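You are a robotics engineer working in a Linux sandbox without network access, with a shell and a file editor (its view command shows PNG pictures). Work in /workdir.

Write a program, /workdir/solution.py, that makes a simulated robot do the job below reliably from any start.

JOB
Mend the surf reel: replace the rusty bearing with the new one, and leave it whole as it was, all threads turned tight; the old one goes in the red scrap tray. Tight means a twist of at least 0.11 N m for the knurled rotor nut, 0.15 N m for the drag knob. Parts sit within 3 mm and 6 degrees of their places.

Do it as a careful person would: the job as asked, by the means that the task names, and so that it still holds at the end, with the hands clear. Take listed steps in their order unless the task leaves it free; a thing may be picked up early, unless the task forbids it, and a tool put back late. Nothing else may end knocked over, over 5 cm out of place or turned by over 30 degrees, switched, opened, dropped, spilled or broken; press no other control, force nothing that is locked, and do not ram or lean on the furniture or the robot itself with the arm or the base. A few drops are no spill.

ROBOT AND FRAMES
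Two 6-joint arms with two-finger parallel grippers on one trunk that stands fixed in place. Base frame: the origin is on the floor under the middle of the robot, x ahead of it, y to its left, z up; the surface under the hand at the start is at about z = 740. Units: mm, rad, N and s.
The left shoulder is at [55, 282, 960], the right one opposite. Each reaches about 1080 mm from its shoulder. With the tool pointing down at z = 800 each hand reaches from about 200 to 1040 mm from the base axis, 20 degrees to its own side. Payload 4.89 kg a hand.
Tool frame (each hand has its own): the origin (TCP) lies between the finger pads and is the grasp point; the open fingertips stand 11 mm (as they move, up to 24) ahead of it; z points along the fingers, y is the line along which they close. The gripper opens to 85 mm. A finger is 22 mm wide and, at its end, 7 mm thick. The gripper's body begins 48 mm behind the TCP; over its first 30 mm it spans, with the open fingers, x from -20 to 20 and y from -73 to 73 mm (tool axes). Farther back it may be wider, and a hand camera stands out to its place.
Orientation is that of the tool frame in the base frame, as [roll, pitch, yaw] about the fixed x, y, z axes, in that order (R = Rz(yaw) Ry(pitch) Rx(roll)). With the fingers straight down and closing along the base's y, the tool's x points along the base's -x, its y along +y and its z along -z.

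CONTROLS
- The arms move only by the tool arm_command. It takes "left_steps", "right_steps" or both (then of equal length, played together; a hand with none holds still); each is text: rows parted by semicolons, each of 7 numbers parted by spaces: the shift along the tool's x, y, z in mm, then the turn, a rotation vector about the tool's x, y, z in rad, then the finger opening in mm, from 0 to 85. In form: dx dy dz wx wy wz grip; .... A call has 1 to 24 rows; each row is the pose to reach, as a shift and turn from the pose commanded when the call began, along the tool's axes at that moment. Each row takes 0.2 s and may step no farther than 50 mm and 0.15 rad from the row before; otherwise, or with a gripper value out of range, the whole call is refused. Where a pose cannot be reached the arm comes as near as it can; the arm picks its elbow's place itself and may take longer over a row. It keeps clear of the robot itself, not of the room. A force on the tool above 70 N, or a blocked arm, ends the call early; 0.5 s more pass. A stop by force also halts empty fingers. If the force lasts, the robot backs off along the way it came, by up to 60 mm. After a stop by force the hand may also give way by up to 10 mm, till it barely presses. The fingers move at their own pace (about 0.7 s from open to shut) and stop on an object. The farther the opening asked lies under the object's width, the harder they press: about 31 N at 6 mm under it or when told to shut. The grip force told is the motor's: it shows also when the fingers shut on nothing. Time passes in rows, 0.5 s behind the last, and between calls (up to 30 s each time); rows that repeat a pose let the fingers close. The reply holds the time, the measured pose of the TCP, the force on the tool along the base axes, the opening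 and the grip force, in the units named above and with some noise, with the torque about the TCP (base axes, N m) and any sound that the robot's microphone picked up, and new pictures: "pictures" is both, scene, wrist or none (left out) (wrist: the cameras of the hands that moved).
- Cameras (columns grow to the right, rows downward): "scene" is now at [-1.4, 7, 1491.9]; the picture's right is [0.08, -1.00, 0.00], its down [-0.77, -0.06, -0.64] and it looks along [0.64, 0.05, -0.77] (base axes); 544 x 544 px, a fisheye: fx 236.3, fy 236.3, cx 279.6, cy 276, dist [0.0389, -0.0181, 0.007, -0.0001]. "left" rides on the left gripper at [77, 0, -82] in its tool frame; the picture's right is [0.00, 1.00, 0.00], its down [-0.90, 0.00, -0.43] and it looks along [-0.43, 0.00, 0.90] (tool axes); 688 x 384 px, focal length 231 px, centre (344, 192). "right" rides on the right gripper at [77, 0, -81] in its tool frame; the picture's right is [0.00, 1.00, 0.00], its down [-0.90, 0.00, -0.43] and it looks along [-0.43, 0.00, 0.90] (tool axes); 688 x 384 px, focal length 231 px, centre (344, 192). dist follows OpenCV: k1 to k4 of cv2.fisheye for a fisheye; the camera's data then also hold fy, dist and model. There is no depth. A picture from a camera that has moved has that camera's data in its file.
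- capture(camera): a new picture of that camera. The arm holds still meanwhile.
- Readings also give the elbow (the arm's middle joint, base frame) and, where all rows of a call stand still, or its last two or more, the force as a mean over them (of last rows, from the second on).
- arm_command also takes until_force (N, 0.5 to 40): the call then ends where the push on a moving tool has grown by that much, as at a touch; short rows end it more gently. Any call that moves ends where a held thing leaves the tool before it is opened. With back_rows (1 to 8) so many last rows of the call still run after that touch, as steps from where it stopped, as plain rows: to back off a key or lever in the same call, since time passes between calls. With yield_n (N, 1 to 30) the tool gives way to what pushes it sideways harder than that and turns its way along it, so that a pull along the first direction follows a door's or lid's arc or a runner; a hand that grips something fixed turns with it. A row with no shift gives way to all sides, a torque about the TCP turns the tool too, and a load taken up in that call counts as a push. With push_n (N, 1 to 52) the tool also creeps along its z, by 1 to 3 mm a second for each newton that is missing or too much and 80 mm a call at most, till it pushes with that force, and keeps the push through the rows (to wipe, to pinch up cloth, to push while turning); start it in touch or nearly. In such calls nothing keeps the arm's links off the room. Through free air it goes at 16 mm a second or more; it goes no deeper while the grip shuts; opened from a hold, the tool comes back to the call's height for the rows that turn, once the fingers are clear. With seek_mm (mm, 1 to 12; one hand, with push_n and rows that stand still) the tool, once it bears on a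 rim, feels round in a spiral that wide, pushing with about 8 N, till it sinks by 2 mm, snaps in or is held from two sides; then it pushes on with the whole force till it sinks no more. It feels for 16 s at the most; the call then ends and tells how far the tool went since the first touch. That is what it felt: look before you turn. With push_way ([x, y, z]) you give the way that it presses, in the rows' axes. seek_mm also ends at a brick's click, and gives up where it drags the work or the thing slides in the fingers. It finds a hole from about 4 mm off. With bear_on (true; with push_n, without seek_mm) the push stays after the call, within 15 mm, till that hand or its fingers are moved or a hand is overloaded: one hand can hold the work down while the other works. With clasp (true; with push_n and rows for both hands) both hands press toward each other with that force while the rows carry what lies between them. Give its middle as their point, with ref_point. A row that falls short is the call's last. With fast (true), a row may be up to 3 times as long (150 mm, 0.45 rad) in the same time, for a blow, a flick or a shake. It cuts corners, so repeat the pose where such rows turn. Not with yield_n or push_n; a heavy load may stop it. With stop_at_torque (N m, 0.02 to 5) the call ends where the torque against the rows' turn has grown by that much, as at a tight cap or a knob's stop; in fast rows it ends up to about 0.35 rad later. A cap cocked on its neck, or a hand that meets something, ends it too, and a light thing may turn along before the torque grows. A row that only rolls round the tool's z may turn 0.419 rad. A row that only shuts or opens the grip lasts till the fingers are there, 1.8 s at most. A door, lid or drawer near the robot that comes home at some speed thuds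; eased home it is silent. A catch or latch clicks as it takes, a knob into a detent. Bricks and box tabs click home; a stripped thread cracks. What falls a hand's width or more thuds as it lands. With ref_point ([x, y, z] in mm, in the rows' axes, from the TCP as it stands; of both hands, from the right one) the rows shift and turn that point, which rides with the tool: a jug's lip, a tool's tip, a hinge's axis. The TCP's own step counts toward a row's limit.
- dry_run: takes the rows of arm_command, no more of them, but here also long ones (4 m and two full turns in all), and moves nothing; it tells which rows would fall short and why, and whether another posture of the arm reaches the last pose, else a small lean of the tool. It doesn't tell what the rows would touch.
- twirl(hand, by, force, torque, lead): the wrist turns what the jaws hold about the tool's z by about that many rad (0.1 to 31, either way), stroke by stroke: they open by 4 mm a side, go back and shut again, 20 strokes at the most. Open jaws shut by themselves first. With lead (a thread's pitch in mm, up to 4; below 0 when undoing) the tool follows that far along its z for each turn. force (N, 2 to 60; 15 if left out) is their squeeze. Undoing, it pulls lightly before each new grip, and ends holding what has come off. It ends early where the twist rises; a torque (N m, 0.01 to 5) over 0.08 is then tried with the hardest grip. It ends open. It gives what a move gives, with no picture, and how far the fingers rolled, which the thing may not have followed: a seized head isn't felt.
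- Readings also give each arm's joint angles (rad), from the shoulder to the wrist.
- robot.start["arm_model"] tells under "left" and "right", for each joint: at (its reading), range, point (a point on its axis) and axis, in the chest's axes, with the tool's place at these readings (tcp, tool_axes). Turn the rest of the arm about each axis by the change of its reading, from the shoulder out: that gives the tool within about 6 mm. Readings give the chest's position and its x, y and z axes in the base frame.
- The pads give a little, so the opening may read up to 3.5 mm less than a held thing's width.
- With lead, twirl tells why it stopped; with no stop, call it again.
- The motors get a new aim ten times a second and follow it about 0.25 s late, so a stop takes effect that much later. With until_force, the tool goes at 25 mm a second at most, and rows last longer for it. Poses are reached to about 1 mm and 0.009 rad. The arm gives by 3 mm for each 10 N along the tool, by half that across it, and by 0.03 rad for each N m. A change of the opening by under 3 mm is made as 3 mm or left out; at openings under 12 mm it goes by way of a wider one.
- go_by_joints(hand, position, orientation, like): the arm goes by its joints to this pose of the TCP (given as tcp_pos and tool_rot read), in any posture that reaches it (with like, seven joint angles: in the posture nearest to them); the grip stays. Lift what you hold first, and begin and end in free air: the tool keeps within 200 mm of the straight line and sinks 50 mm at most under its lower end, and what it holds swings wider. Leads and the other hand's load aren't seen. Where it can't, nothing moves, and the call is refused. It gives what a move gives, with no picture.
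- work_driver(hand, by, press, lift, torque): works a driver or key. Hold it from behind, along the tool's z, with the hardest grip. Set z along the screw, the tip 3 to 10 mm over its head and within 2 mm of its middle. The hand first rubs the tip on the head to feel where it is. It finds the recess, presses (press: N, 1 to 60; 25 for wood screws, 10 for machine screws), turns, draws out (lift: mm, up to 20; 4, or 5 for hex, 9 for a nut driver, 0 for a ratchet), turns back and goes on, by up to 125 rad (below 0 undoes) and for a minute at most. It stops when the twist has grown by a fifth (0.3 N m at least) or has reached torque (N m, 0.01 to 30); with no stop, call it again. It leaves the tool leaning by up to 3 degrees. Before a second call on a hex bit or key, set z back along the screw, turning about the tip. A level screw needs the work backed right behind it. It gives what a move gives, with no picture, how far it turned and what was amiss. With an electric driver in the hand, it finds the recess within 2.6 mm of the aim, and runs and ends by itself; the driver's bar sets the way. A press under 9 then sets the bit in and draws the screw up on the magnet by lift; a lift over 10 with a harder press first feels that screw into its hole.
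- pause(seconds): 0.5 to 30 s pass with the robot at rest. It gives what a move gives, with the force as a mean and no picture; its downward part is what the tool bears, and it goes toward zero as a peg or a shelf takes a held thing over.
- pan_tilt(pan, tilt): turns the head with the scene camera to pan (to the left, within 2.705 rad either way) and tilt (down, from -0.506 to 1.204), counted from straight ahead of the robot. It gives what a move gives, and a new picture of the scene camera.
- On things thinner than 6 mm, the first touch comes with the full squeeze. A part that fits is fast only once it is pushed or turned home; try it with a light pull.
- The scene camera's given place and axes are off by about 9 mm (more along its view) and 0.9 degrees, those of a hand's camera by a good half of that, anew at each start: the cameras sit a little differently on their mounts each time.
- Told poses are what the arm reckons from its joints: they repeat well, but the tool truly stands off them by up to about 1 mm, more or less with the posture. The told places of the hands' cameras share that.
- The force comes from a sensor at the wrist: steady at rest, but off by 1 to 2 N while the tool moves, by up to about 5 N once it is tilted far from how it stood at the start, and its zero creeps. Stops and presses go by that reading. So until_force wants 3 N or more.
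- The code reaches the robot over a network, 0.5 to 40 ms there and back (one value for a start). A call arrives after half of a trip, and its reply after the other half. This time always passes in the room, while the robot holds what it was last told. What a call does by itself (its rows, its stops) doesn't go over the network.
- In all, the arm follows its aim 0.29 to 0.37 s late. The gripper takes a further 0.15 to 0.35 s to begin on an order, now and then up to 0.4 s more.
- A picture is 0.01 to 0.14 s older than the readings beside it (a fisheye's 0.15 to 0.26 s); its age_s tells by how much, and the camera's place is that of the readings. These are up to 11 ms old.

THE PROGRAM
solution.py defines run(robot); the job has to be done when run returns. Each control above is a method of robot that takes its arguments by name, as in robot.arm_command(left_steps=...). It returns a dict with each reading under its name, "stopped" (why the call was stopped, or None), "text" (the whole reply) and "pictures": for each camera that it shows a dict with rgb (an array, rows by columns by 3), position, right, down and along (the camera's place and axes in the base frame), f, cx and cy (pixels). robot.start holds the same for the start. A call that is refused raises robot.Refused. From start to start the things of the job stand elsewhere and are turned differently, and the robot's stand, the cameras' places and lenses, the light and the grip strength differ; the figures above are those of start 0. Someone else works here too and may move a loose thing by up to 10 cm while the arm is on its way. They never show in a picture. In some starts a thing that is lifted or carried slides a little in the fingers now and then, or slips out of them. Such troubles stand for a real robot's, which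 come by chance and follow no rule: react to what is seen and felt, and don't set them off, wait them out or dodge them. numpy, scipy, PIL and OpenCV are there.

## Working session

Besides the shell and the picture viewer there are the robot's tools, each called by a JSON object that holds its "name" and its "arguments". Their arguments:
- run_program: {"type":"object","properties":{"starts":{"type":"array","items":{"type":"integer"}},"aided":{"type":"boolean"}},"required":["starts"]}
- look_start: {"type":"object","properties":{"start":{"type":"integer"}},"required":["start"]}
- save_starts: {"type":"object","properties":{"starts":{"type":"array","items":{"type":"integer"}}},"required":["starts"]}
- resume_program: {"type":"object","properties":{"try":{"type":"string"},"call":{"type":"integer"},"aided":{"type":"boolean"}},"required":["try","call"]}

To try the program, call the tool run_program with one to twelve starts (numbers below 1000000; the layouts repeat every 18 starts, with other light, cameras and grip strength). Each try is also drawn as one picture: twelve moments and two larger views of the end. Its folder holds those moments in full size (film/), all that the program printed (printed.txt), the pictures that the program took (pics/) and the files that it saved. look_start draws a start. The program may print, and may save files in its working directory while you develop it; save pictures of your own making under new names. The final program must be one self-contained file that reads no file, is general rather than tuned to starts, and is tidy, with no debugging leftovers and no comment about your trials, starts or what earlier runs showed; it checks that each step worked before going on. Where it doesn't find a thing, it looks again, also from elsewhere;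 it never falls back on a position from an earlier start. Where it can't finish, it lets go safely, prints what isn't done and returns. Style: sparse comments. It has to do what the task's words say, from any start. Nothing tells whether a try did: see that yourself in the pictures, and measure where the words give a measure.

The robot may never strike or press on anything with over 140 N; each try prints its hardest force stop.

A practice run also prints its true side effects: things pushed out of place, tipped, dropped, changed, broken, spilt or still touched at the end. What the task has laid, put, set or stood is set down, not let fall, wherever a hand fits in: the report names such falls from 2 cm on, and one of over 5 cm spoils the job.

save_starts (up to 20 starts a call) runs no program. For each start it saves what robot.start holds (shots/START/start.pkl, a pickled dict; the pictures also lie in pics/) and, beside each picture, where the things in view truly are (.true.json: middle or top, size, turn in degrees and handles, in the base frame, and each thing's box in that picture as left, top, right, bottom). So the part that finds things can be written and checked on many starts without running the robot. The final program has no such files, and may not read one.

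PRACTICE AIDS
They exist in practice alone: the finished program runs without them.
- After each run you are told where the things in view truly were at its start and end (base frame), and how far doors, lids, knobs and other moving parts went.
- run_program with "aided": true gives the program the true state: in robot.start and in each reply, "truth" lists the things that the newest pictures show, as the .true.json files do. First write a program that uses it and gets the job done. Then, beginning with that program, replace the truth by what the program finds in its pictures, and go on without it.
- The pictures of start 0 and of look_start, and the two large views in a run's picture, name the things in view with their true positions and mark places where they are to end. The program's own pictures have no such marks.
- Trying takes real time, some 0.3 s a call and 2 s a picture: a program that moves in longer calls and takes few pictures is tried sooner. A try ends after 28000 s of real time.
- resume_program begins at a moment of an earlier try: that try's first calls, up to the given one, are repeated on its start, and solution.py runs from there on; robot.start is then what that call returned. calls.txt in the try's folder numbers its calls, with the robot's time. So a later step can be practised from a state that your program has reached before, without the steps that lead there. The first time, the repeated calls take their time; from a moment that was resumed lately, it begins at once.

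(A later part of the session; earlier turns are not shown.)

{"name": "run_program", "arguments": {"starts": [1,5,6,7,10,11,12,15,16,20], "aided": true}}

```text
start 1: the program ran to its end; ended at 559 s after 284 calls; force stops 1, the hardest at 70 N; side effects: none; picture: runs/020_start1/film.png
truly, at the start (base frame, mm): new bearing middle [516.0, -63.0, 744.0], turned -121.0 degrees; rotor middle [600.0, -100.0, 866.0], turned -90.0 degrees; reel spool middle [592.0, -100.0, 879.0], turned -90.0 degrees; drag knob middle [592.0, -100.0, 913.0], turned -90.0 degrees; red scrap tray top [546.0, 137.0, 744.0], turned 74.0 degrees; scrap tray middle [546.0, 137.0, 752.0], turned 74.0 degrees
truly, at the end (base frame, mm): new bearing middle [592.0, -100.0, 836.0], turned -105.0 degrees; rotor middle [468.0, -170.0, 777.0], turned -90.0 degrees; click ratchet middle [519.0, -260.0, 743.0], turned -68.0 degrees; reel spool middle [592.0, -315.0, 762.0], turned -89.0 degrees; drag knob middle [682.0, -300.0, 752.0], turned -146.0 degrees; rusty bearing middle [546.0, 137.0, 748.0], turned -90.0 degrees; red scrap tray top [546.0, 137.0, 744.0], turned 74.0 degrees; leaflet middle [802.0, 24.0, 883.0], turned -87.0 degrees; scrap tray middle [546.0, 137.0, 752.0], turned 74.0 degrees
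END Failed('blocked stopped in row 12 (right hand): the force on the tool passed its limit at 70 N (the readings are from after the stop); the commanded pose is now the measured one')

start 5: the program ran to its end; ended at 484 s after 247 calls; force stops 0; side effects: none; picture: runs/020_start5/film.png
truly, at the start (base frame, mm): new bearing middle [503.0, 33.0, 744.0], turned -65.0 degrees; rotor middle [650.0, -100.0, 866.0], turned -90.0 degrees; reel spool middle [642.0, -100.0, 879.0], turned -90.0 degrees; drag knob middle [642.0, -100.0, 913.0], turned -90.0 degrees; red scrap tray top [688.0, 44.0, 744.0], turned 120.0 degrees; scrap tray middle [688.0, 44.0, 752.0], turned 120.0 degrees
truly, at the end (base frame, mm): new bearing middle [527.0, -25.0, 754.0], turned -19.0 degrees; rotor middle [499.0, -165.0, 777.0], turned -73.0 degrees; click ratchet middle [570.0, -260.0, 743.0], turned -89.0 degrees; spool spacer middle [569.0, -330.0, 743.0], turned -89.0 degrees; reel spool middle [641.0, -316.0, 762.0], turned -89.0 degrees; knurled rotor nut middle [501.0, -270.0, 747.0], turned -145.0 degrees; drag knob middle [732.0, -300.0, 752.0], turned -145.0 degrees; rusty bearing middle [687.0, 44.0, 748.0], turned -85.0 degrees; red scrap tray top [688.0, 44.0, 744.0], turned 120.0 degrees; scrap tray middle [688.0, 44.0, 752.0], turned 120.0 degrees; leaflet middle [870.0, -9.0, 883.0], turned -91.0 degrees
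END Failed('tilted')

start 6: the program ran to its end; ended at 577 s after 278 calls; force stops 0; side effects: none; picture: runs/020_start6/film.png
truly, at the start (base frame, mm): new bearing middle [478.0, -41.0, 744.0], turned -110.0 degrees; rotor middle [600.0, -100.0, 866.0], turned -90.0 degrees; reel spool middle [592.0, -100.0, 879.0], turned -90.0 degrees; drag knob middle [592.0, -100.0, 913.0], turned -90.0 degrees; red scrap tray top [487.0, 102.0, 744.0], turned -60.0 degrees
truly, at the end (base frame, mm): new bearing middle [591.0, -100.0, 871.0], turned -105.0 degrees; rotor middle [468.0, -170.0, 777.0], turned -90.0 degrees; click ratchet middle [520.0, -260.0, 743.0], turned -90.0 degrees; spool spacer middle [520.0, -330.0, 743.0], turned -89.0 degrees; reel spool middle [592.0, -315.0, 762.0], turned -89.0 degrees; knurled rotor nut middle [451.0, -270.0, 747.0], turned -147.0 degrees; drag knob middle [683.0, -301.0, 752.0], turned -154.0 degrees; rusty bearing middle [486.0, 102.0, 748.0], turned -100.0 degrees; red scrap tray top [487.0, 102.0, 744.0], turned -60.0 degrees; leaflet middle [819.0, -13.0, 883.0], turned -89.0 degrees; scrap tray middle [487.0, 102.0, 752.0], turned -60.0 degrees
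END Failed('insert')

start 7: the program ran to its end; ended at 852 s after 463 calls; force stops 0; side effects: none; picture: runs/020_start7/film.png
truly, at the start (base frame, mm): new bearing middle [519.0, 97.0, 744.0], turned 99.0 degrees; rotor middle [600.0, -100.0, 866.0], turned -90.0 degrees; reel spool middle [592.0, -100.0, 879.0], turned -90.0 degrees; drag knob middle [592.0, -100.0, 913.0], turned -90.0 degrees; red scrap tray top [640.0, 41.0, 744.0], turned 93.0 degrees
truly, at the end (base frame, mm): new bearing middle [592.0, -100.0, 837.0], turned 105.0 degrees; rotor middle [600.0, -100.0, 866.0], turned -90.0 degrees; reel spool middle [592.0, -100.0, 879.0], turned -90.0 degrees; drag knob middle [592.0, -100.0, 914.0], turned -105.0 degrees; rusty bearing middle [640.0, 41.0, 748.0], turned -90.0 degrees; red scrap tray top [640.0, 41.0, 744.0], turned 93.0 degrees; leaflet middle [818.0, 5.0, 883.0], turned -89.0 degrees; scrap tray middle [640.0, 41.0, 752.0], turned 93.0 degrees
done

start 10: the program ran to its end; ended at 859 s after 464 calls; force stops 0; side effects: none; picture: runs/020_start10/film.png
truly, at the start (base frame, mm): new bearing middle [495.0, -51.0, 744.0], turned 170.0 degrees; rotor middle [600.0, -100.0, 866.0], turned -90.0 degrees; reel spool middle [592.0, -100.0, 879.0], turned -90.0 degrees; drag knob middle [592.0, -100.0, 913.0], turned -90.0 degrees; red scrap tray top [594.0, 75.0, 744.0], turned -146.0 degrees; scrap tray middle [594.0, 75.0, 752.0], turned -146.0 degrees
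truly, at the end (base frame, mm): new bearing middle [592.0, -100.0, 837.0], turned 166.0 degrees; rotor middle [600.0, -100.0, 866.0], turned -90.0 degrees; reel spool middle [592.0, -100.0, 879.0], turned -100.0 degrees; drag knob middle [592.0, -100.0, 914.0], turned -82.0 degrees; rusty bearing middle [594.0, 75.0, 748.0], turned -90.0 degrees; red scrap tray top [594.0, 75.0, 744.0], turned -146.0 degrees; leaflet middle [808.0, -44.0, 883.0], turned -91.0 degrees; scrap tray middle [594.0, 75.0, 752.0], turned -146.0 degrees
done

start 11: the program ran to its end; ended at 562 s after 287 calls; force stops 1, the hardest at 84 N; side effects: none; picture: runs/020_start11/film.png
truly, at the start (base frame, mm): new bearing middle [734.0, -36.0, 744.0], turned 158.0 degrees; rotor middle [700.0, -200.0, 866.0], turned -90.0 degrees; reel spool middle [692.0, -200.0, 879.0], turned -90.0 degrees; drag knob middle [692.0, -200.0, 913.0], turned -90.0 degrees; red scrap tray top [616.0, -44.0, 744.0], turned 61.0 degrees
truly, at the end (base frame, mm): new bearing middle [692.0, -200.0, 836.0], turned 166.0 degrees; rotor middle [568.0, -275.0, 777.0], turned -90.0 degrees; click ratchet middle [620.0, -360.0, 743.0], turned -89.0 degrees; reel spool middle [691.0, -415.0, 762.0], turned -85.0 degrees; knurled rotor nut middle [551.0, -370.0, 747.0], turned -136.0 degrees; rusty bearing middle [616.0, -43.0, 748.0], turned -90.0 degrees; red scrap tray top [616.0, -44.0, 744.0], turned 61.0 degrees; leaflet middle [919.0, -92.0, 883.0], turned -92.0 degrees; scrap tray middle [616.0, -44.0, 752.0], turned 61.0 degrees
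END Failed('blocked stopped in row 13 (right hand): the force on the tool passed its limit at 84 N (the readings are from after the stop); the commanded pose is now the measured one')

start 12: the program ran to its end; ended at 549 s after 282 calls; force stops 1, the hardest at 133 N; side effects: none; picture: runs/020_start12/film.png
truly, at the start (base frame, mm): new bearing middle [537.0, 9.0, 744.0], turned -140.0 degrees; rotor middle [600.0, -100.0, 866.0], turned -90.0 degrees; reel spool middle [592.0, -100.0, 879.0], turned -90.0 degrees; drag knob middle [592.0, -100.0, 913.0], turned -90.0 degrees; red scrap tray top [492.0, 162.0, 744.0], turned -153.0 degrees; scrap tray middle [492.0, 162.0, 752.0], turned -153.0 degrees
truly, at the end (base frame, mm): new bearing middle [592.0, -100.0, 836.0], turned -45.0 degrees; rotor middle [468.0, -170.0, 777.0], turned -90.0 degrees; click ratchet middle [520.0, -260.0, 743.0], turned -89.0 degrees; spool spacer middle [521.0, -330.0, 743.0], turned -89.0 degrees; reel spool middle [592.0, -314.0, 762.0], turned -89.0 degrees; knurled rotor nut middle [451.0, -270.0, 747.0], turned -154.0 degrees; drag knob middle [682.0, -300.0, 752.0], turned -146.0 degrees; rusty bearing middle [492.0, 162.0, 748.0], turned -98.0 degrees; red scrap tray top [492.0, 162.0, 744.0], turned -153.0 degrees; leaflet middle [803.0, 7.0, 883.0], turned -85.0 degrees; scrap tray middle [492.0, 162.0, 752.0], turned -153.0 degrees
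END Failed('blocked stopped in row 8 (right hand): the force on the tool passed its limit at 133 N (the readings are from after the stop); the commanded pose is now the measured one')

start 15: the program ran to its end; ended at 567 s after 283 calls; force stops 1, the hardest at 70 N; side effects: none; picture: runs/020_start15/film.png
truly, at the start (base frame, mm): new bearing middle [654.0, -140.0, 744.0], turned 147.0 degrees; rotor middle [650.0, -50.0, 866.0], turned -90.0 degrees; reel spool middle [642.0, -50.0, 879.0], turned -90.0 degrees; drag knob middle [642.0, -50.0, 913.0], turned -90.0 degrees; red scrap tray top [584.0, 196.0, 744.0], turned -49.0 degrees; scrap tray middle [584.0, 196.0, 752.0], turned -49.0 degrees
truly, at the end (base frame, mm): new bearing middle [642.0, -50.0, 836.0], turned 45.0 degrees; rotor middle [518.0, -120.0, 777.0], turned -90.0 degrees; click ratchet middle [570.0, -210.0, 743.0], turned -89.0 degrees; spool spacer middle [570.0, -280.0, 743.0], turned -89.0 degrees; reel spool middle [642.0, -265.0, 762.0], turned -89.0 degrees; knurled rotor nut middle [501.0, -219.0, 747.0], turned -153.0 degrees; drag knob middle [732.0, -250.0, 752.0], turned -150.0 degrees; red scrap tray top [584.0, 196.0, 744.0], turned -49.0 degrees; leaflet middle [869.0, 11.0, 883.0], turned -90.0 degrees; scrap tray middle [584.0, 196.0, 752.0], turned -49.0 degrees
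END Failed('blocked stopped in row 12 (right hand): the force on the tool passed its limit at 70 N (the readings are from after the stop); the commanded pose is now the measured one')

start 16: the program ran to its end; ended at 876 s after 467 calls; force stops 0; side effects: none; picture: runs/020_start16/film.png
truly, at the start (base frame, mm): new bearing middle [502.0, -62.0, 744.0], turned -158.0 degrees; rotor middle [600.0, -100.0, 866.0], turned -90.0 degrees; reel spool middle [592.0, -100.0, 879.0], turned -90.0 degrees; drag knob middle [592.0, -100.0, 913.0], turned -90.0 degrees; red scrap tray top [509.0, 128.0, 744.0], turned 76.0 degrees; scrap tray middle [509.0, 128.0, 752.0], turned 76.0 degrees; leaflet middle [809.0, 30.0, 883.0], turned -90.0 degrees
truly, at the end (base frame, mm): new bearing middle [592.0, -100.0, 837.0], turned -165.0 degrees; rotor middle [600.0, -100.0, 866.0], turned -90.0 degrees; reel spool middle [592.0, -100.0, 879.0], turned -103.0 degrees; drag knob middle [592.0, -100.0, 914.0], turned -161.0 degrees; rusty bearing middle [509.0, 128.0, 748.0], turned -90.0 degrees; red scrap tray top [509.0, 128.0, 744.0], turned 76.0 degrees; leaflet middle [809.0, 30.0, 883.0], turned -90.0 degrees; scrap tray middle [509.0, 128.0, 752.0], turned 76.0 degrees
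done

start 20: the program ran to its end; ended at 579 s after 293 calls; force stops 0; side effects: none; picture: runs/020_start20/film.png
truly, at the start (base frame, mm): new bearing middle [554.0, 134.0, 744.0], turned 131.0 degrees; rotor middle [600.0, -150.0, 866.0], turned -90.0 degrees; reel spool middle [592.0, -150.0, 879.0], turned -90.0 degrees; drag knob middle [592.0, -150.0, 913.0], turned -90.0 degrees; red scrap tray top [625.0, -20.0, 744.0], turned 20.0 degrees; scrap tray middle [625.0, -20.0, 752.0], turned 20.0 degrees; leaflet middle [806.0, -35.0, 883.0], turned -86.0 degrees
truly, at the end (base frame, mm): new bearing middle [592.0, -150.0, 836.0], turned 135.0 degrees; rotor middle [528.0, -213.0, 765.0], turned -90.0 degrees; click ratchet middle [520.0, -310.0, 743.0], turned -89.0 degrees; spool spacer middle [521.0, -380.0, 743.0], turned -89.0 degrees; reel spool middle [592.0, -365.0, 762.0], turned -89.0 degrees; knurled rotor nut middle [450.0, -320.0, 747.0], turned -143.0 degrees; drag knob middle [809.0, -594.0, 752.0], turned 137.0 degrees; rusty bearing middle [625.0, -20.0, 748.0], turned -90.0 degrees; red scrap tray top [625.0, -20.0, 744.0], turned 20.0 degrees; scrap tray middle [625.0, -20.0, 752.0], turned 20.0 degrees; leaflet middle [806.0, -35.0, 883.0], turned -86.0 degrees
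END Failed('tilted')
```

```bash
cd /workdir; c() { cut -c1-170 | sed 's/ j -\?[0-9.]*//; s/ gf [0-9.]*//; s/ Tz -\?[0-9.]*//; s/\.0\b//g'; }; for s in 1 12; do echo == $s; grep -v "^{" runs/020_start$s/log.txt | tail -9 | c; done; echo == 6;  grep -v "^{" runs/020_start6/log.txt | tail -19 | c; for s in 5 20; do echo == $s; grep -B2 -E "^LIES" runs/020_start$s/log.txt | c; done; echo; grep -h -E "^(DROP|LIES)" runs/020_start{1,6,7,10,11,12,15,16}/log.txt | c; grep -h TRIAL runs/020_*/log.txt | cut -c9-120 | sed 's/off.*at/at/; s/end.*foot/foot/'
```

```text
== 1
released t 533.7 [592.1 -98.8 871.1] F [-0.42  0.26  0.61] w 40   ([592, -100, 852], -105, 1, [847, 857])
on top t 537.2 [591.8 -98.9 880.6] F [-0.4  0.   0.2] w 15.2 TOUCH  ([592, -100, 852], -105, 0, [847, 857])
pressed t 541.2 [592.2 -97.9 864.9] F [-7.9  -1.76 35.59] w 14   ([592, -100, 836], -105, 0, [832, 841])
up t 542.1 [592.2 -97.9 864.9] F [-8.3 -1.6 35.8] w 14   
on top t 542.9 [592.2 -98.  864.9] F [-7.9 -1.3 33.8] w 13.6   ([592, -100, 836], -105, 0, [832, 841])
DROP t 545.4 [591.8 -98.8 905.1] F [-0.6  0.3 -0.1] w 31.2 LOST  ([592, -100, 836], -105, 0, [832, 841])
LIES t 551.5 [ 591.6  -99.1 1029.8] F [-0.6  0.1 -0.1] w 85.2   ([592, -100, 836], -105, 0, [832, 841])
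FLY t 554.3 [591.8 -99.  862.8] F [-1.8 -0.2  0.9] w 70.4 hand): the force on the tool passed its limit at 70 N (the readings are from after the 
END Failed('blocked stopped in row 12 (right hand): the force on the tool passed its limit at 70 N (the readings are from after the stop); the commanded pose is now the m
== 12
released t 524.5 [ 592.2 -100.1  876. ] F [0.16 1.05 0.26] w 40   ([592, -100, 854], -45, 0, [850, 859])
on top t 528 [ 592.1 -100.   883.1] F [0.2 1.  0.9] w 15.1 TOUCH  ([592, -100, 854], -45, 0, [850, 859])
pressed t 532 [592.4 -99.3 864.9] F [-8.25 -2.4  35.56] w 16.8   ([592, -100, 836], -45, 0, [832, 841])
up t 532.8 [592.4 -99.6 865.2] F [-8.4 -2.9 36.2] w 12.3   
on top t 533.7 [592.4 -99.6 865.2] F [-7.8 -3.  33.8] w 12.3   ([592, -100, 836], -45, 0, [832, 841])
DROP t 536 [ 592.  -100.   897.1] F [ 0.2  0.8 -0.2] w 30.8 LOST  ([592, -100, 836], -45, 0, [832, 841])
LIES t 541.6 [ 591.9 -100.3 1029.9] F [ 0.2  0.8 -0.2] w 85.1   ([592, -100, 836], -45, 0, [832, 841])
FLY t 544.2 [596.8 -99.  863. ] F [-0.9  0.6  5.9] w 70.3 and): the force on the tool passed its limit at 133 N (the readings are from after the s
END Failed('blocked stopped in row 8 (right hand): the force on the tool passed its limit at 133 N (the readings are from after the stop); the commanded pose is now the m
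== 6
TRIAL 0 off [0.1  0.35] at [-0.3  0.4] z0 887.9 sank 10.4 end [0.5 0.2] foot [852, 861] tilt 0 F [ 0.9 -0.3  9.1] 
   resync [-0.1  0.  -1.8]
TRIAL 0 off [-1.92  0.  ] at [-1.1  0.4] z0 888 sank 10.6 end [-0.5  0. ] foot [851, 860] tilt 0 F [ 0.7 -0.3  8.3] 
   resync [-0.1  0.  -2.1]
TRIAL 0 off [ 1.12 -0.42] at [ 0.9 -0.5] z0 889 sank 11.6 end [-0.2  0. ] foot [851, 861] tilt 0 F [-5.7  0.2 10.3] 
   resync [ 0.1  0.4 -1.5]
picked t 523.3 [482.  -11.1 766.3] F [0.52 0.5  0.1 ] w 26.9   ([483, -11, 745], -105, 0, [740, 749])
above t 528.6 [592.1 -99.3 942.7] F [ 0.6  0.2 -0.8] w 26.9   ([593, -100, 921], -105, 0, [916, 925])
  lower t 533.1 [593.1 -99.3 896.1] F [0.7 0.5 0.8] w 26.9 TOUCH  ([594, -100, 874], -105, 1, [870, 879])
  seek t 544.5 [590.6 -98.7 893.7] F [0.63 0.24 7.48] w 26.9 SANK  ([592, -99, 872], -105, 1, [867, 877])
  lower t 545.5 [590.6 -98.8 893.7] F [0.6 1.5 0.5] w 26.9 TOUCH  ([592, -99, 872], -105, 1, [867, 877])
  seek t 552.1 [590.6 -98.9 893.4] F [0.16 0.56 7.3 ] w 26.9 SANK  ([592, -99, 872], -105, 1, [867, 876])
  lower t 553.1 [590.6 -98.9 893.4] F [0.9 0.9 0.9] w 26.9 TOUCH  ([592, -99, 872], -105, 1, [867, 876])
  seek t 558.9 [590.1 -99.9 893.2] F [0.27 0.33 7.11] w 26.9 SANK  ([592, -100, 871], -105, 2, [866, 876])
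  lower t 560 [590.2 -99.9 893.2] F [1.2 1.1 0.8] w 26.9 TOUCH  ([592, -100, 871], -105, 2, [866, 876])
  seek t 565.5 [ 589.8 -100.3  892.9] F [0.28 0.76 7.12] w 26.9 SANK  ([592, -100, 871], -105, 2, [866, 876])
  lower t 566.6 [ 589.9 -100.3  892.9] F [0.6 0.9 0. ] w 26.9 TOUCH  ([592, -100, 871], -105, 2, [866, 876])
  seek t 572.5 [ 589.  -100.4  892.7] F [-0.04  0.62  6.94] w 26.9 SANK  ([591, -100, 871], -105, 3, [865, 877])
END Failed('insert') t 572.5 [ 589.  -100.4  892.7] F [-0.04  0.62  6.94] w 26.9 SANK  
== 5
gripped t 309.1 [ 642.7 -100.4  884.8] F [-0.15  0.63  0.9 ] w 78.1   ([650, -101, 866], -90, 0, [829, 903])
DROP t 314.4 [ 510.2 -170.   973.2] F [ 0.2  1.1 -0.4] w 65.9 LOST thud ([501, -180, 785], -85, 15, [737, 834])
LIES t 319.5 [ 510.3 -169.7 1030. ] F [-0.7 -0.1 -0.8] w 85.1   ([499, -165, 777], -73, 0, [740, 814])
--
TRIAL 0 off [-0.44  0.61] at [-0.3  0.9] z0 887.9 sank 10.8 end [0.  0.3] foot [851, 860] tilt 0 F [-2.4 -3.9  9. ] 
DROP t 474.4 [532.1 -10.3 878.3] F [-1.1 -0.4 -1.4] w 16.3 LOST  ([527, -25, 754], -19, 90, [735, 773])
LIES t 480.3 [ 532.   -10.  1029.8] F [-0.3  0.2 -1.7] w 85.1   ([527, -25, 754], -19, 90, [735, 773])
== 20
gripped t 123.4 [ 592.  -150.   942.8] F [-0.1  0.2 -0.6] w 31.6   ([592, -150, 929], 36, 0, [917, 942])
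DROP t 129.4 [ 674.8 -334.   953.4] F [-0.4  0.2 -0.3] w 22 LOST thud ([803, -604, 759], -86, 25, [739, 779])
LIES t 135.1 [ 674.9 -334.2 1029.7] F [-0.2  0.2 -0.4] w 85.2   ([809, -594, 752], 137, 0, [740, 765])
--
picked t 567.9 [ 460.4 -219.3  796.4] F [ 0.32 -0.3   0.68] w 78   ([468, -219, 777], -90, 0, [740, 814])
DROP t 569.7 [ 459.5 -219.3  931.5] F [-0.2 -0.4 -0.6] w 66 LOST  ([528, -217, 765], -90, 77, [720, 811])
LIES t 575.2 [ 459.4 -219.2 1030.1] F [ 0.3 -0.6 -0.8] w 84.8   ([528, -213, 765], -90, 77, [714, 815])

DROP t 545.4 [591.8 -98.8 905.1] F [-0.6  0.3 -0.1] w 31.2 LOST  ([592, -100, 836], -105, 0, [832, 841])
LIES t 551.5 [ 591.6  -99.1 1029.8] F [-0.6  0.1 -0.1] w 85.2   ([592, -100, 836], -105, 0, [832, 841])
DROP t 548.5 [ 691.9 -200.2  901.4] F [-0.3 -0.5  0.5] w 30.8 LOST  ([692, -200, 836], 166, 0, [832, 841])
LIES t 554.3 [ 691.9 -200.1 1029.8] F [-0.5 -0.7  0.2] w 85.2   ([692, -200, 836], 166, 0, [832, 841])
DROP t 536 [ 592.  -100.   897.1] F [ 0.2  0.8 -0.2] w 30.8 LOST  ([592, -100, 836], -45, 0, [832, 841])
LIES t 541.6 [ 591.9 -100.3 1029.9] F [ 0.2  0.8 -0.2] w 85.1   ([592, -100, 836], -45, 0, [832, 841])
DROP t 553.3 [642.1 -50.7 903.2] F [ 0.1  0.3 -0.1] w 30.4 LOST  ([642, -50, 836], 45, 0, [832, 841])
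LIES t 559.3 [ 642.2  -50.6 1030.1] F [-0.6  0.1 -0.5] w 84.7   ([642, -50, 836], 45, 0, [832, 841])
at [0.1 0.5] z0 888.2 sank 15.1 foot [847.0, 857.0] tilt 1 F [ 0.  -2.9  9.2] 
at [0.2 0.5] z0 887.7 sank 14.9 foot [847.0, 856.0] tilt 1 F [-3.2 -1.6  9.5] 
at [ 0.1 -0.1] z0 887.8 sank 15.1 foot [847.0, 856.0] tilt 0 F [-4.7 -0.2  8.3] 
at [ 0.5 -0.3] z0 888.1 sank 14.4 foot [847.0, 858.0] tilt 2 F [-5.6 -1.6  9. 
at [0.1 0.4] z0 888.2 sank 14.2 foot [848.0, 857.0] tilt 0 F [-5.8 -4.7  9. ] 
at [-0.2  0.3] z0 887.9 sank 14.6 foot [847.0, 856.0] tilt 0 F [-3.3 -1.1  8.8
at [-0.1  0.1] z0 888.2 sank 15.8 foot [846.0, 856.0] tilt 0 F [-0.2 -1.5  8.4] 
at [0.1 0. ] z0 887.6 sank 15.7 foot [846.0, 855.0] tilt 0 F [-3.1 -1.   9.6] 
at [0.  0.3] z0 887.7 sank 15.0 foot [847.0, 856.0] tilt 0 F [ 0.5 -2.1  7.9] 
at [0.4 0.2] z0 888.0 sank 12.8 foot [851.0, 861.0] tilt 1 F [1.6 0.3 6.4] 
at [0.6 0.4] z0 887.9 sank 11.4 foot [850.0, 860.0] tilt 0 F [-2.5 -0.7 10.5] 
at [0.4 0.1] z0 887.9 sank 11.6 foot [850.0, 859.0] tilt 0 F [-2.5 -3.6 10.9] 
at [-0.2 -1.5] z0 893.9 sank 9.4 foot [858.0, 871.0] tilt 6 F [-2.1  0.9  8.3]
at [-0.2  0. ] z0 887.8 sank 9.3 foot [853.0, 862.0] tilt 1 F [-3.1 -1.3 10.6]
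at [-0.9 -0.5] z0 888.1 sank 10.7 foot [854.0, 863.0] tilt 0 F [-2.2 -0.7 10.2
at [1.4 0.4] z0 892.8 sank 12.8 foot [853.0, 866.0] tilt 7 F [-1.9 -2.   8.4] 
at [ 0.5 -0.1] z0 887.6 sank 12.9 foot [849.0, 858.0] tilt 0 F [-2.9 -2.   8.6] 
at [-1.3  1.7] z0 892.3 sank 12.7 foot [853.0, 863.0] tilt 1 F [-2.4 -4.   8.1
at [-0.5  0.8] z0 887.5 sank 12.8 foot [849.0, 858.0] tilt 0 F [-1.9 -0.6  9.3
at [0.3 0.2] z0 887.7 sank 12.9 foot [849.0, 858.0] tilt 0 F [ 1.6 -0.2  8.3] 
at [0.8 0.3] z0 888.2 sank 12.4 foot [850.0, 859.0] tilt 1 F [-4.4 -1.1  9. ] 
at [ 1.3 -0.4] z0 888.5 sank 11.2 foot [851.0, 860.0] tilt 0 F [-3.  -0.8 10.3] 
at [-0.3  0.9] z0 887.9 sank 10.8 foot [851.0, 860.0] tilt 0 F [-2.4 -3.9  9. ] 
at [-0.3  0.4] z0 887.9 sank 10.4 foot [852.0, 861.0] tilt 0 F [ 0.9 -0.3  9.1] 
at [-1.1  0.4] z0 888.0 sank 10.6 foot [851.0, 860.0] tilt 0 F [ 0.7 -0.3  8.3
at [ 0.9 -0.5] z0 889.0 sank 11.6 foot [851.0, 861.0] tilt 0 F [-5.7  0.2 10.3
at [0.4 0.6] z0 887.9 sank 9.3 foot [853.0, 864.0] tilt 3 F [-2.9 -4.1 12.2] 
at [ 0.2 -0.3] z0 888.1 sank 9.2 foot [853.0, 862.0] tilt 0 F [-2.9 -1.2 11.3] 
at [1.  0.6] z0 888.3 sank 8.7 foot [854.0, 863.0] tilt 1 F [-1.8 -4.4 10.9] 
```

```bash
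cd /workdir; c() { cut -c1-190 | sed 's/ gf [0-9.]*//; s/\.0\b//g; s/ t [0-9.]* / /'; }; for s in 7 10 16; do echo == $s; sed -n '/^pressed/,$p' runs/020_start$s/log.txt | grep -E "snug|turned|stroke [5-9]|seek|released" | c | sed 's/F \[[^]]*\]//; s/ w [0-9.]* j -\?[0-9.]*//'; done; echo; grep -h "pull -\|pull 0\|not free" runs/020_*/log.txt | awk '{print $2}' | sort -n | uniq -c | awk '{printf "%s:%s ", $2,$1}'; echo; grep -h "free after" runs/020_*/log.txt | cut -c1-13 | sort | uniq -c; grep -h "^dz\|^centre" runs/020_start{1,5,7,11}/log.txt
```

```text
== 7
  seek [ 592.9 -100.9  885.4]  Tz 0 SANK  ([600, -100, 866], -90, 1, [829, 903])
released [ 592.9 -100.9  885.4]  Tz 0   ([600, -100, 866], -90, 0, [829, 903])
  stroke 5 34.23 [ 591.8 -100.   885.9]  Tz 0   ([592, -100, 862], 47, 0, [855, 870])
  stroke 6 37.52 [ 592.1 -100.   885.5]  Tz -0.15 TORQ  ([592, -100, 862], -141, 0, [854, 869])
  snug 0.13/-142 0.17/-146 0.19/-150 total 37.76
released [ 592.1 -100.   885.4]  Tz -0.02   ([592, -100, 862], -150, 0, [854, 869])
  seek [ 590.5 -100.3  895.3]  Tz -0.03 SANK  ([592, -100, 873], -89, 0, [870, 876])
released [ 590.5 -100.3  895.3]  Tz -0.01   ([592, -100, 873], -89, 0, [870, 876])
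released [592.  -99.8 901.5]  Tz -0.01   ([592, -100, 879], -89, 0, [876, 882])
  seek [593.2 -99.9 914. ]  Tz -0.01 SANK  ([592, -100, 879], -83, 0, [857, 901])
released [593.2 -99.9 913.9]  Tz -0.02   ([592, -100, 879], -83, 0, [857, 901])
turned [ 592.7 -100.3  941.9]  Tz -0.01   ([593, -100, 928], -121, 0, [916, 941])
  stroke 5 34.23 [ 592.1 -100.   927.2]  Tz 0   ([592, -100, 914], 79, 0, [901, 926])
  stroke 6 37.36 [592.1 -99.9 926.9]  Tz -0.23 TORQ  ([592, -100, 914], -98, 0, [901, 926])
  snug 0.12/-98 0.15/-99 0.17/-101 0.17/-103 0.22/-105 total 37.76
released [592.1 -99.9 927.2]  Tz -0.03   ([592, -100, 914], -105, 0, [901, 926])
== 10
released [ 592.6 -100.   885.4]  Tz 0   ([600, -100, 866], -90, 0, [829, 903])
  stroke 5 34.21 [592.1 -99.9 885.7]  Tz 0.02   ([592, -100, 862], 47, 0, [855, 870])
  stroke 6 37.49 [ 592.3 -100.1  884.9]  Tz -0.1 TORQ  ([592, -100, 862], -142, 0, [854, 869])
  snug 0.15/-143 0.19/-146 total 37.65
released [ 592.2 -100.   884.9]  Tz -0.03   ([592, -100, 862], -146, 0, [854, 869])
released [592.2 -99.8 895.6]  Tz 0   ([592, -100, 873], -89, 0, [870, 876])
released [592.4 -99.8 901.7]  Tz -0.01   ([592, -100, 879], -89, 0, [876, 882])
released [592.1 -99.8 914.2]  Tz -0.01   ([592, -100, 879], -89, 0, [857, 901])
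turned [592.  -99.8 942.3]  Tz 0.01   ([592, -100, 928], -96, 0, [916, 941])
  stroke 5 34.22 [ 592.1 -100.2  927.3]  Tz 0.02   ([592, -100, 914], 102, 0, [901, 926])
  stroke 6 37.30 [ 592.  -100.1  926.2]  Tz -0.44 TORQ  ([592, -100, 914], -70, 0, [901, 926])
  snug 0.13/-72 0.20/-74 0.15/-76 0.19/-77 0.13/-79 0.07/-80 0.22/-81 total 37.86
released [ 592.  -100.1  926.2]  Tz -0.01   ([592, -100, 914], -82, 0, [901, 926])
== 16
released [ 592.6 -100.3  885.4]  Tz 0   ([600, -100, 866], -90, 0, [829, 903])
  stroke 5 34.22 [592.  -99.9 885.7]  Tz 0.01   ([592, -100, 862], 47, 0, [855, 870])
  stroke 6 37.41 [591.9 -99.9 885.3]  Tz -0.07 TORQ  ([592, -100, 862], -136, 0, [854, 869])
  snug 0.14/-140 0.15/-145 0.17/-149 0.20/-154 total 37.73
released [591.8 -99.9 885.2]  Tz -0.01   ([592, -100, 862], -154, 0, [854, 869])
  seek [ 590.9 -100.3  895.8]  Tz -0.01 SANK  ([592, -100, 873], -89, 0, [870, 876])
released [ 590.9 -100.3  895.8]  Tz -0.01   ([592, -100, 873], -89, 0, [870, 876])
released [ 592.6 -100.1  901.4]  Tz -0.01   ([592, -100, 879], -89, 0, [876, 882])
released [ 592.  -100.3  914.2]  Tz -0.01   ([592, -100, 879], -89, 0, [857, 901])
turned [ 592.3 -100.5  942.1]  Tz -0.02   ([591, -100, 929], -156, 0, [916, 941])
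  seek [ 593.9 -100.4  933. ]  Tz -0.01 SANK  ([592, -100, 920], -157, 1, [907, 932])
  stroke 5 34.22 [592.4 -99.8 926.5]  Tz 0.01   ([592, -100, 914], 44, 0, [902, 927])
  stroke 6 37.59 [ 592.1 -100.1  926.1]  Tz -0.3 TORQ  ([592, -100, 914], -147, 0, [901, 926])
  snug 0.13/-148 0.17/-148 0.18/-149 0.12/-150 0.12/-151 0.20/-154 0.20/-156 0.21/-159 0.23/-161 total 38.31
released [ 592.1 -100.1  926.2]  Tz -0.01   ([592, -100, 914], -161, 0, [901, 926])

-6.1:3 -6.0:2 -5.9:3 -5.8:4 -5.7:10 -5.6:12 -5.5:5 -5.4:14 -5.3:14 -5.2:11 -5.1:7 -5.0:3 -4.9:9 -4.8:4 -4.7:3 -4.6:4 -4.5:1 -4.4:2 -4.1:1 -3.2:1 -2.8:1 -2.6:4 -2.2:1 -1.8:1 -0.7:2 -0.6:2 -0.5:3 -0.4:3 -0.3:3 -0.2:3 -0.1:1 -0.0:2 free:2 0.4:1 
     20 free after 7 
dz -0.5167807552993509
centre 1.57 [ 0.3 -0.3] [-0.2  0. ] [-2.62 -0.23  0.43] 32.0
centre 0 [ 0.6 -0.4] [0.5 1. ] [0.13 4.06 0.38] 32.0
dz -0.6167807552993736
centre 1.57 [0.4 1. ] [0.1 0.9] [-1.48 -0.22  0.17] 31.8
centre 0 [0.  0.9] [ 0.1 -0.1] [ 0.67 -3.06  0.42] 31.8
dz -0.4167807552994418
centre 1.57 [ 0.5 -1. ] [ 0. -1.] [-2.51  0.65  0.81] 32.0
centre 0 [ 1.  -0.3] [0.9 0. ] [0.19 0.95 0.34] 32.0
dz -0.6167807552993736
centre 1.57 [0.1 0.2] [0.  0.2] [-0.07 -0.23  1.31] 31.9
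centre 0 [-0.2  0.2] [-0.2  0.1] [ 0.16 -0.82  0.39] 31.9
```

```bash
cd /workdir; ls; ls dev; ls runs | tail -80; wc -l dev/*.py
```

```text
dev
pics
runs
shots
solution.py
start0
__pycache__
base.py
crop.py
mont.py
ortho.py
v1.py
v1lib.py
v2.py
002_start1
003_start0
004_start0
005_start0
006_start0
007_start0
008_start0
009_start0
010_start0
011_start0
012_start0
013_start0
013_start3
014_start1
014_start11
014_start14
014_start15
014_start2
014_start3
014_start4
014_start5
014_start6
014_start7
014_start8
014_start9
015_start0
016_start0
016_start1
016_start10
016_start12
016_start13
016_start15
016_start17
016_start2
016_start5
016_start6
016_start7
016_start8
017_start10
018_start10
019_start1
019_start10
019_start11
019_start12
019_start15
019_start16
019_start3
019_start5
019_start6
019_start7
020_start1
020_start10
020_start11
020_start12
020_start15
020_start16
020_start20
020_start5
020_start6
020_start7
  144 dev/base.py
   15 dev/crop.py
   14 dev/mont.py
   24 dev/ortho.py
  348 dev/v1.py
  339 dev/v1lib.py
  438 dev/v2.py
 1322 total
```

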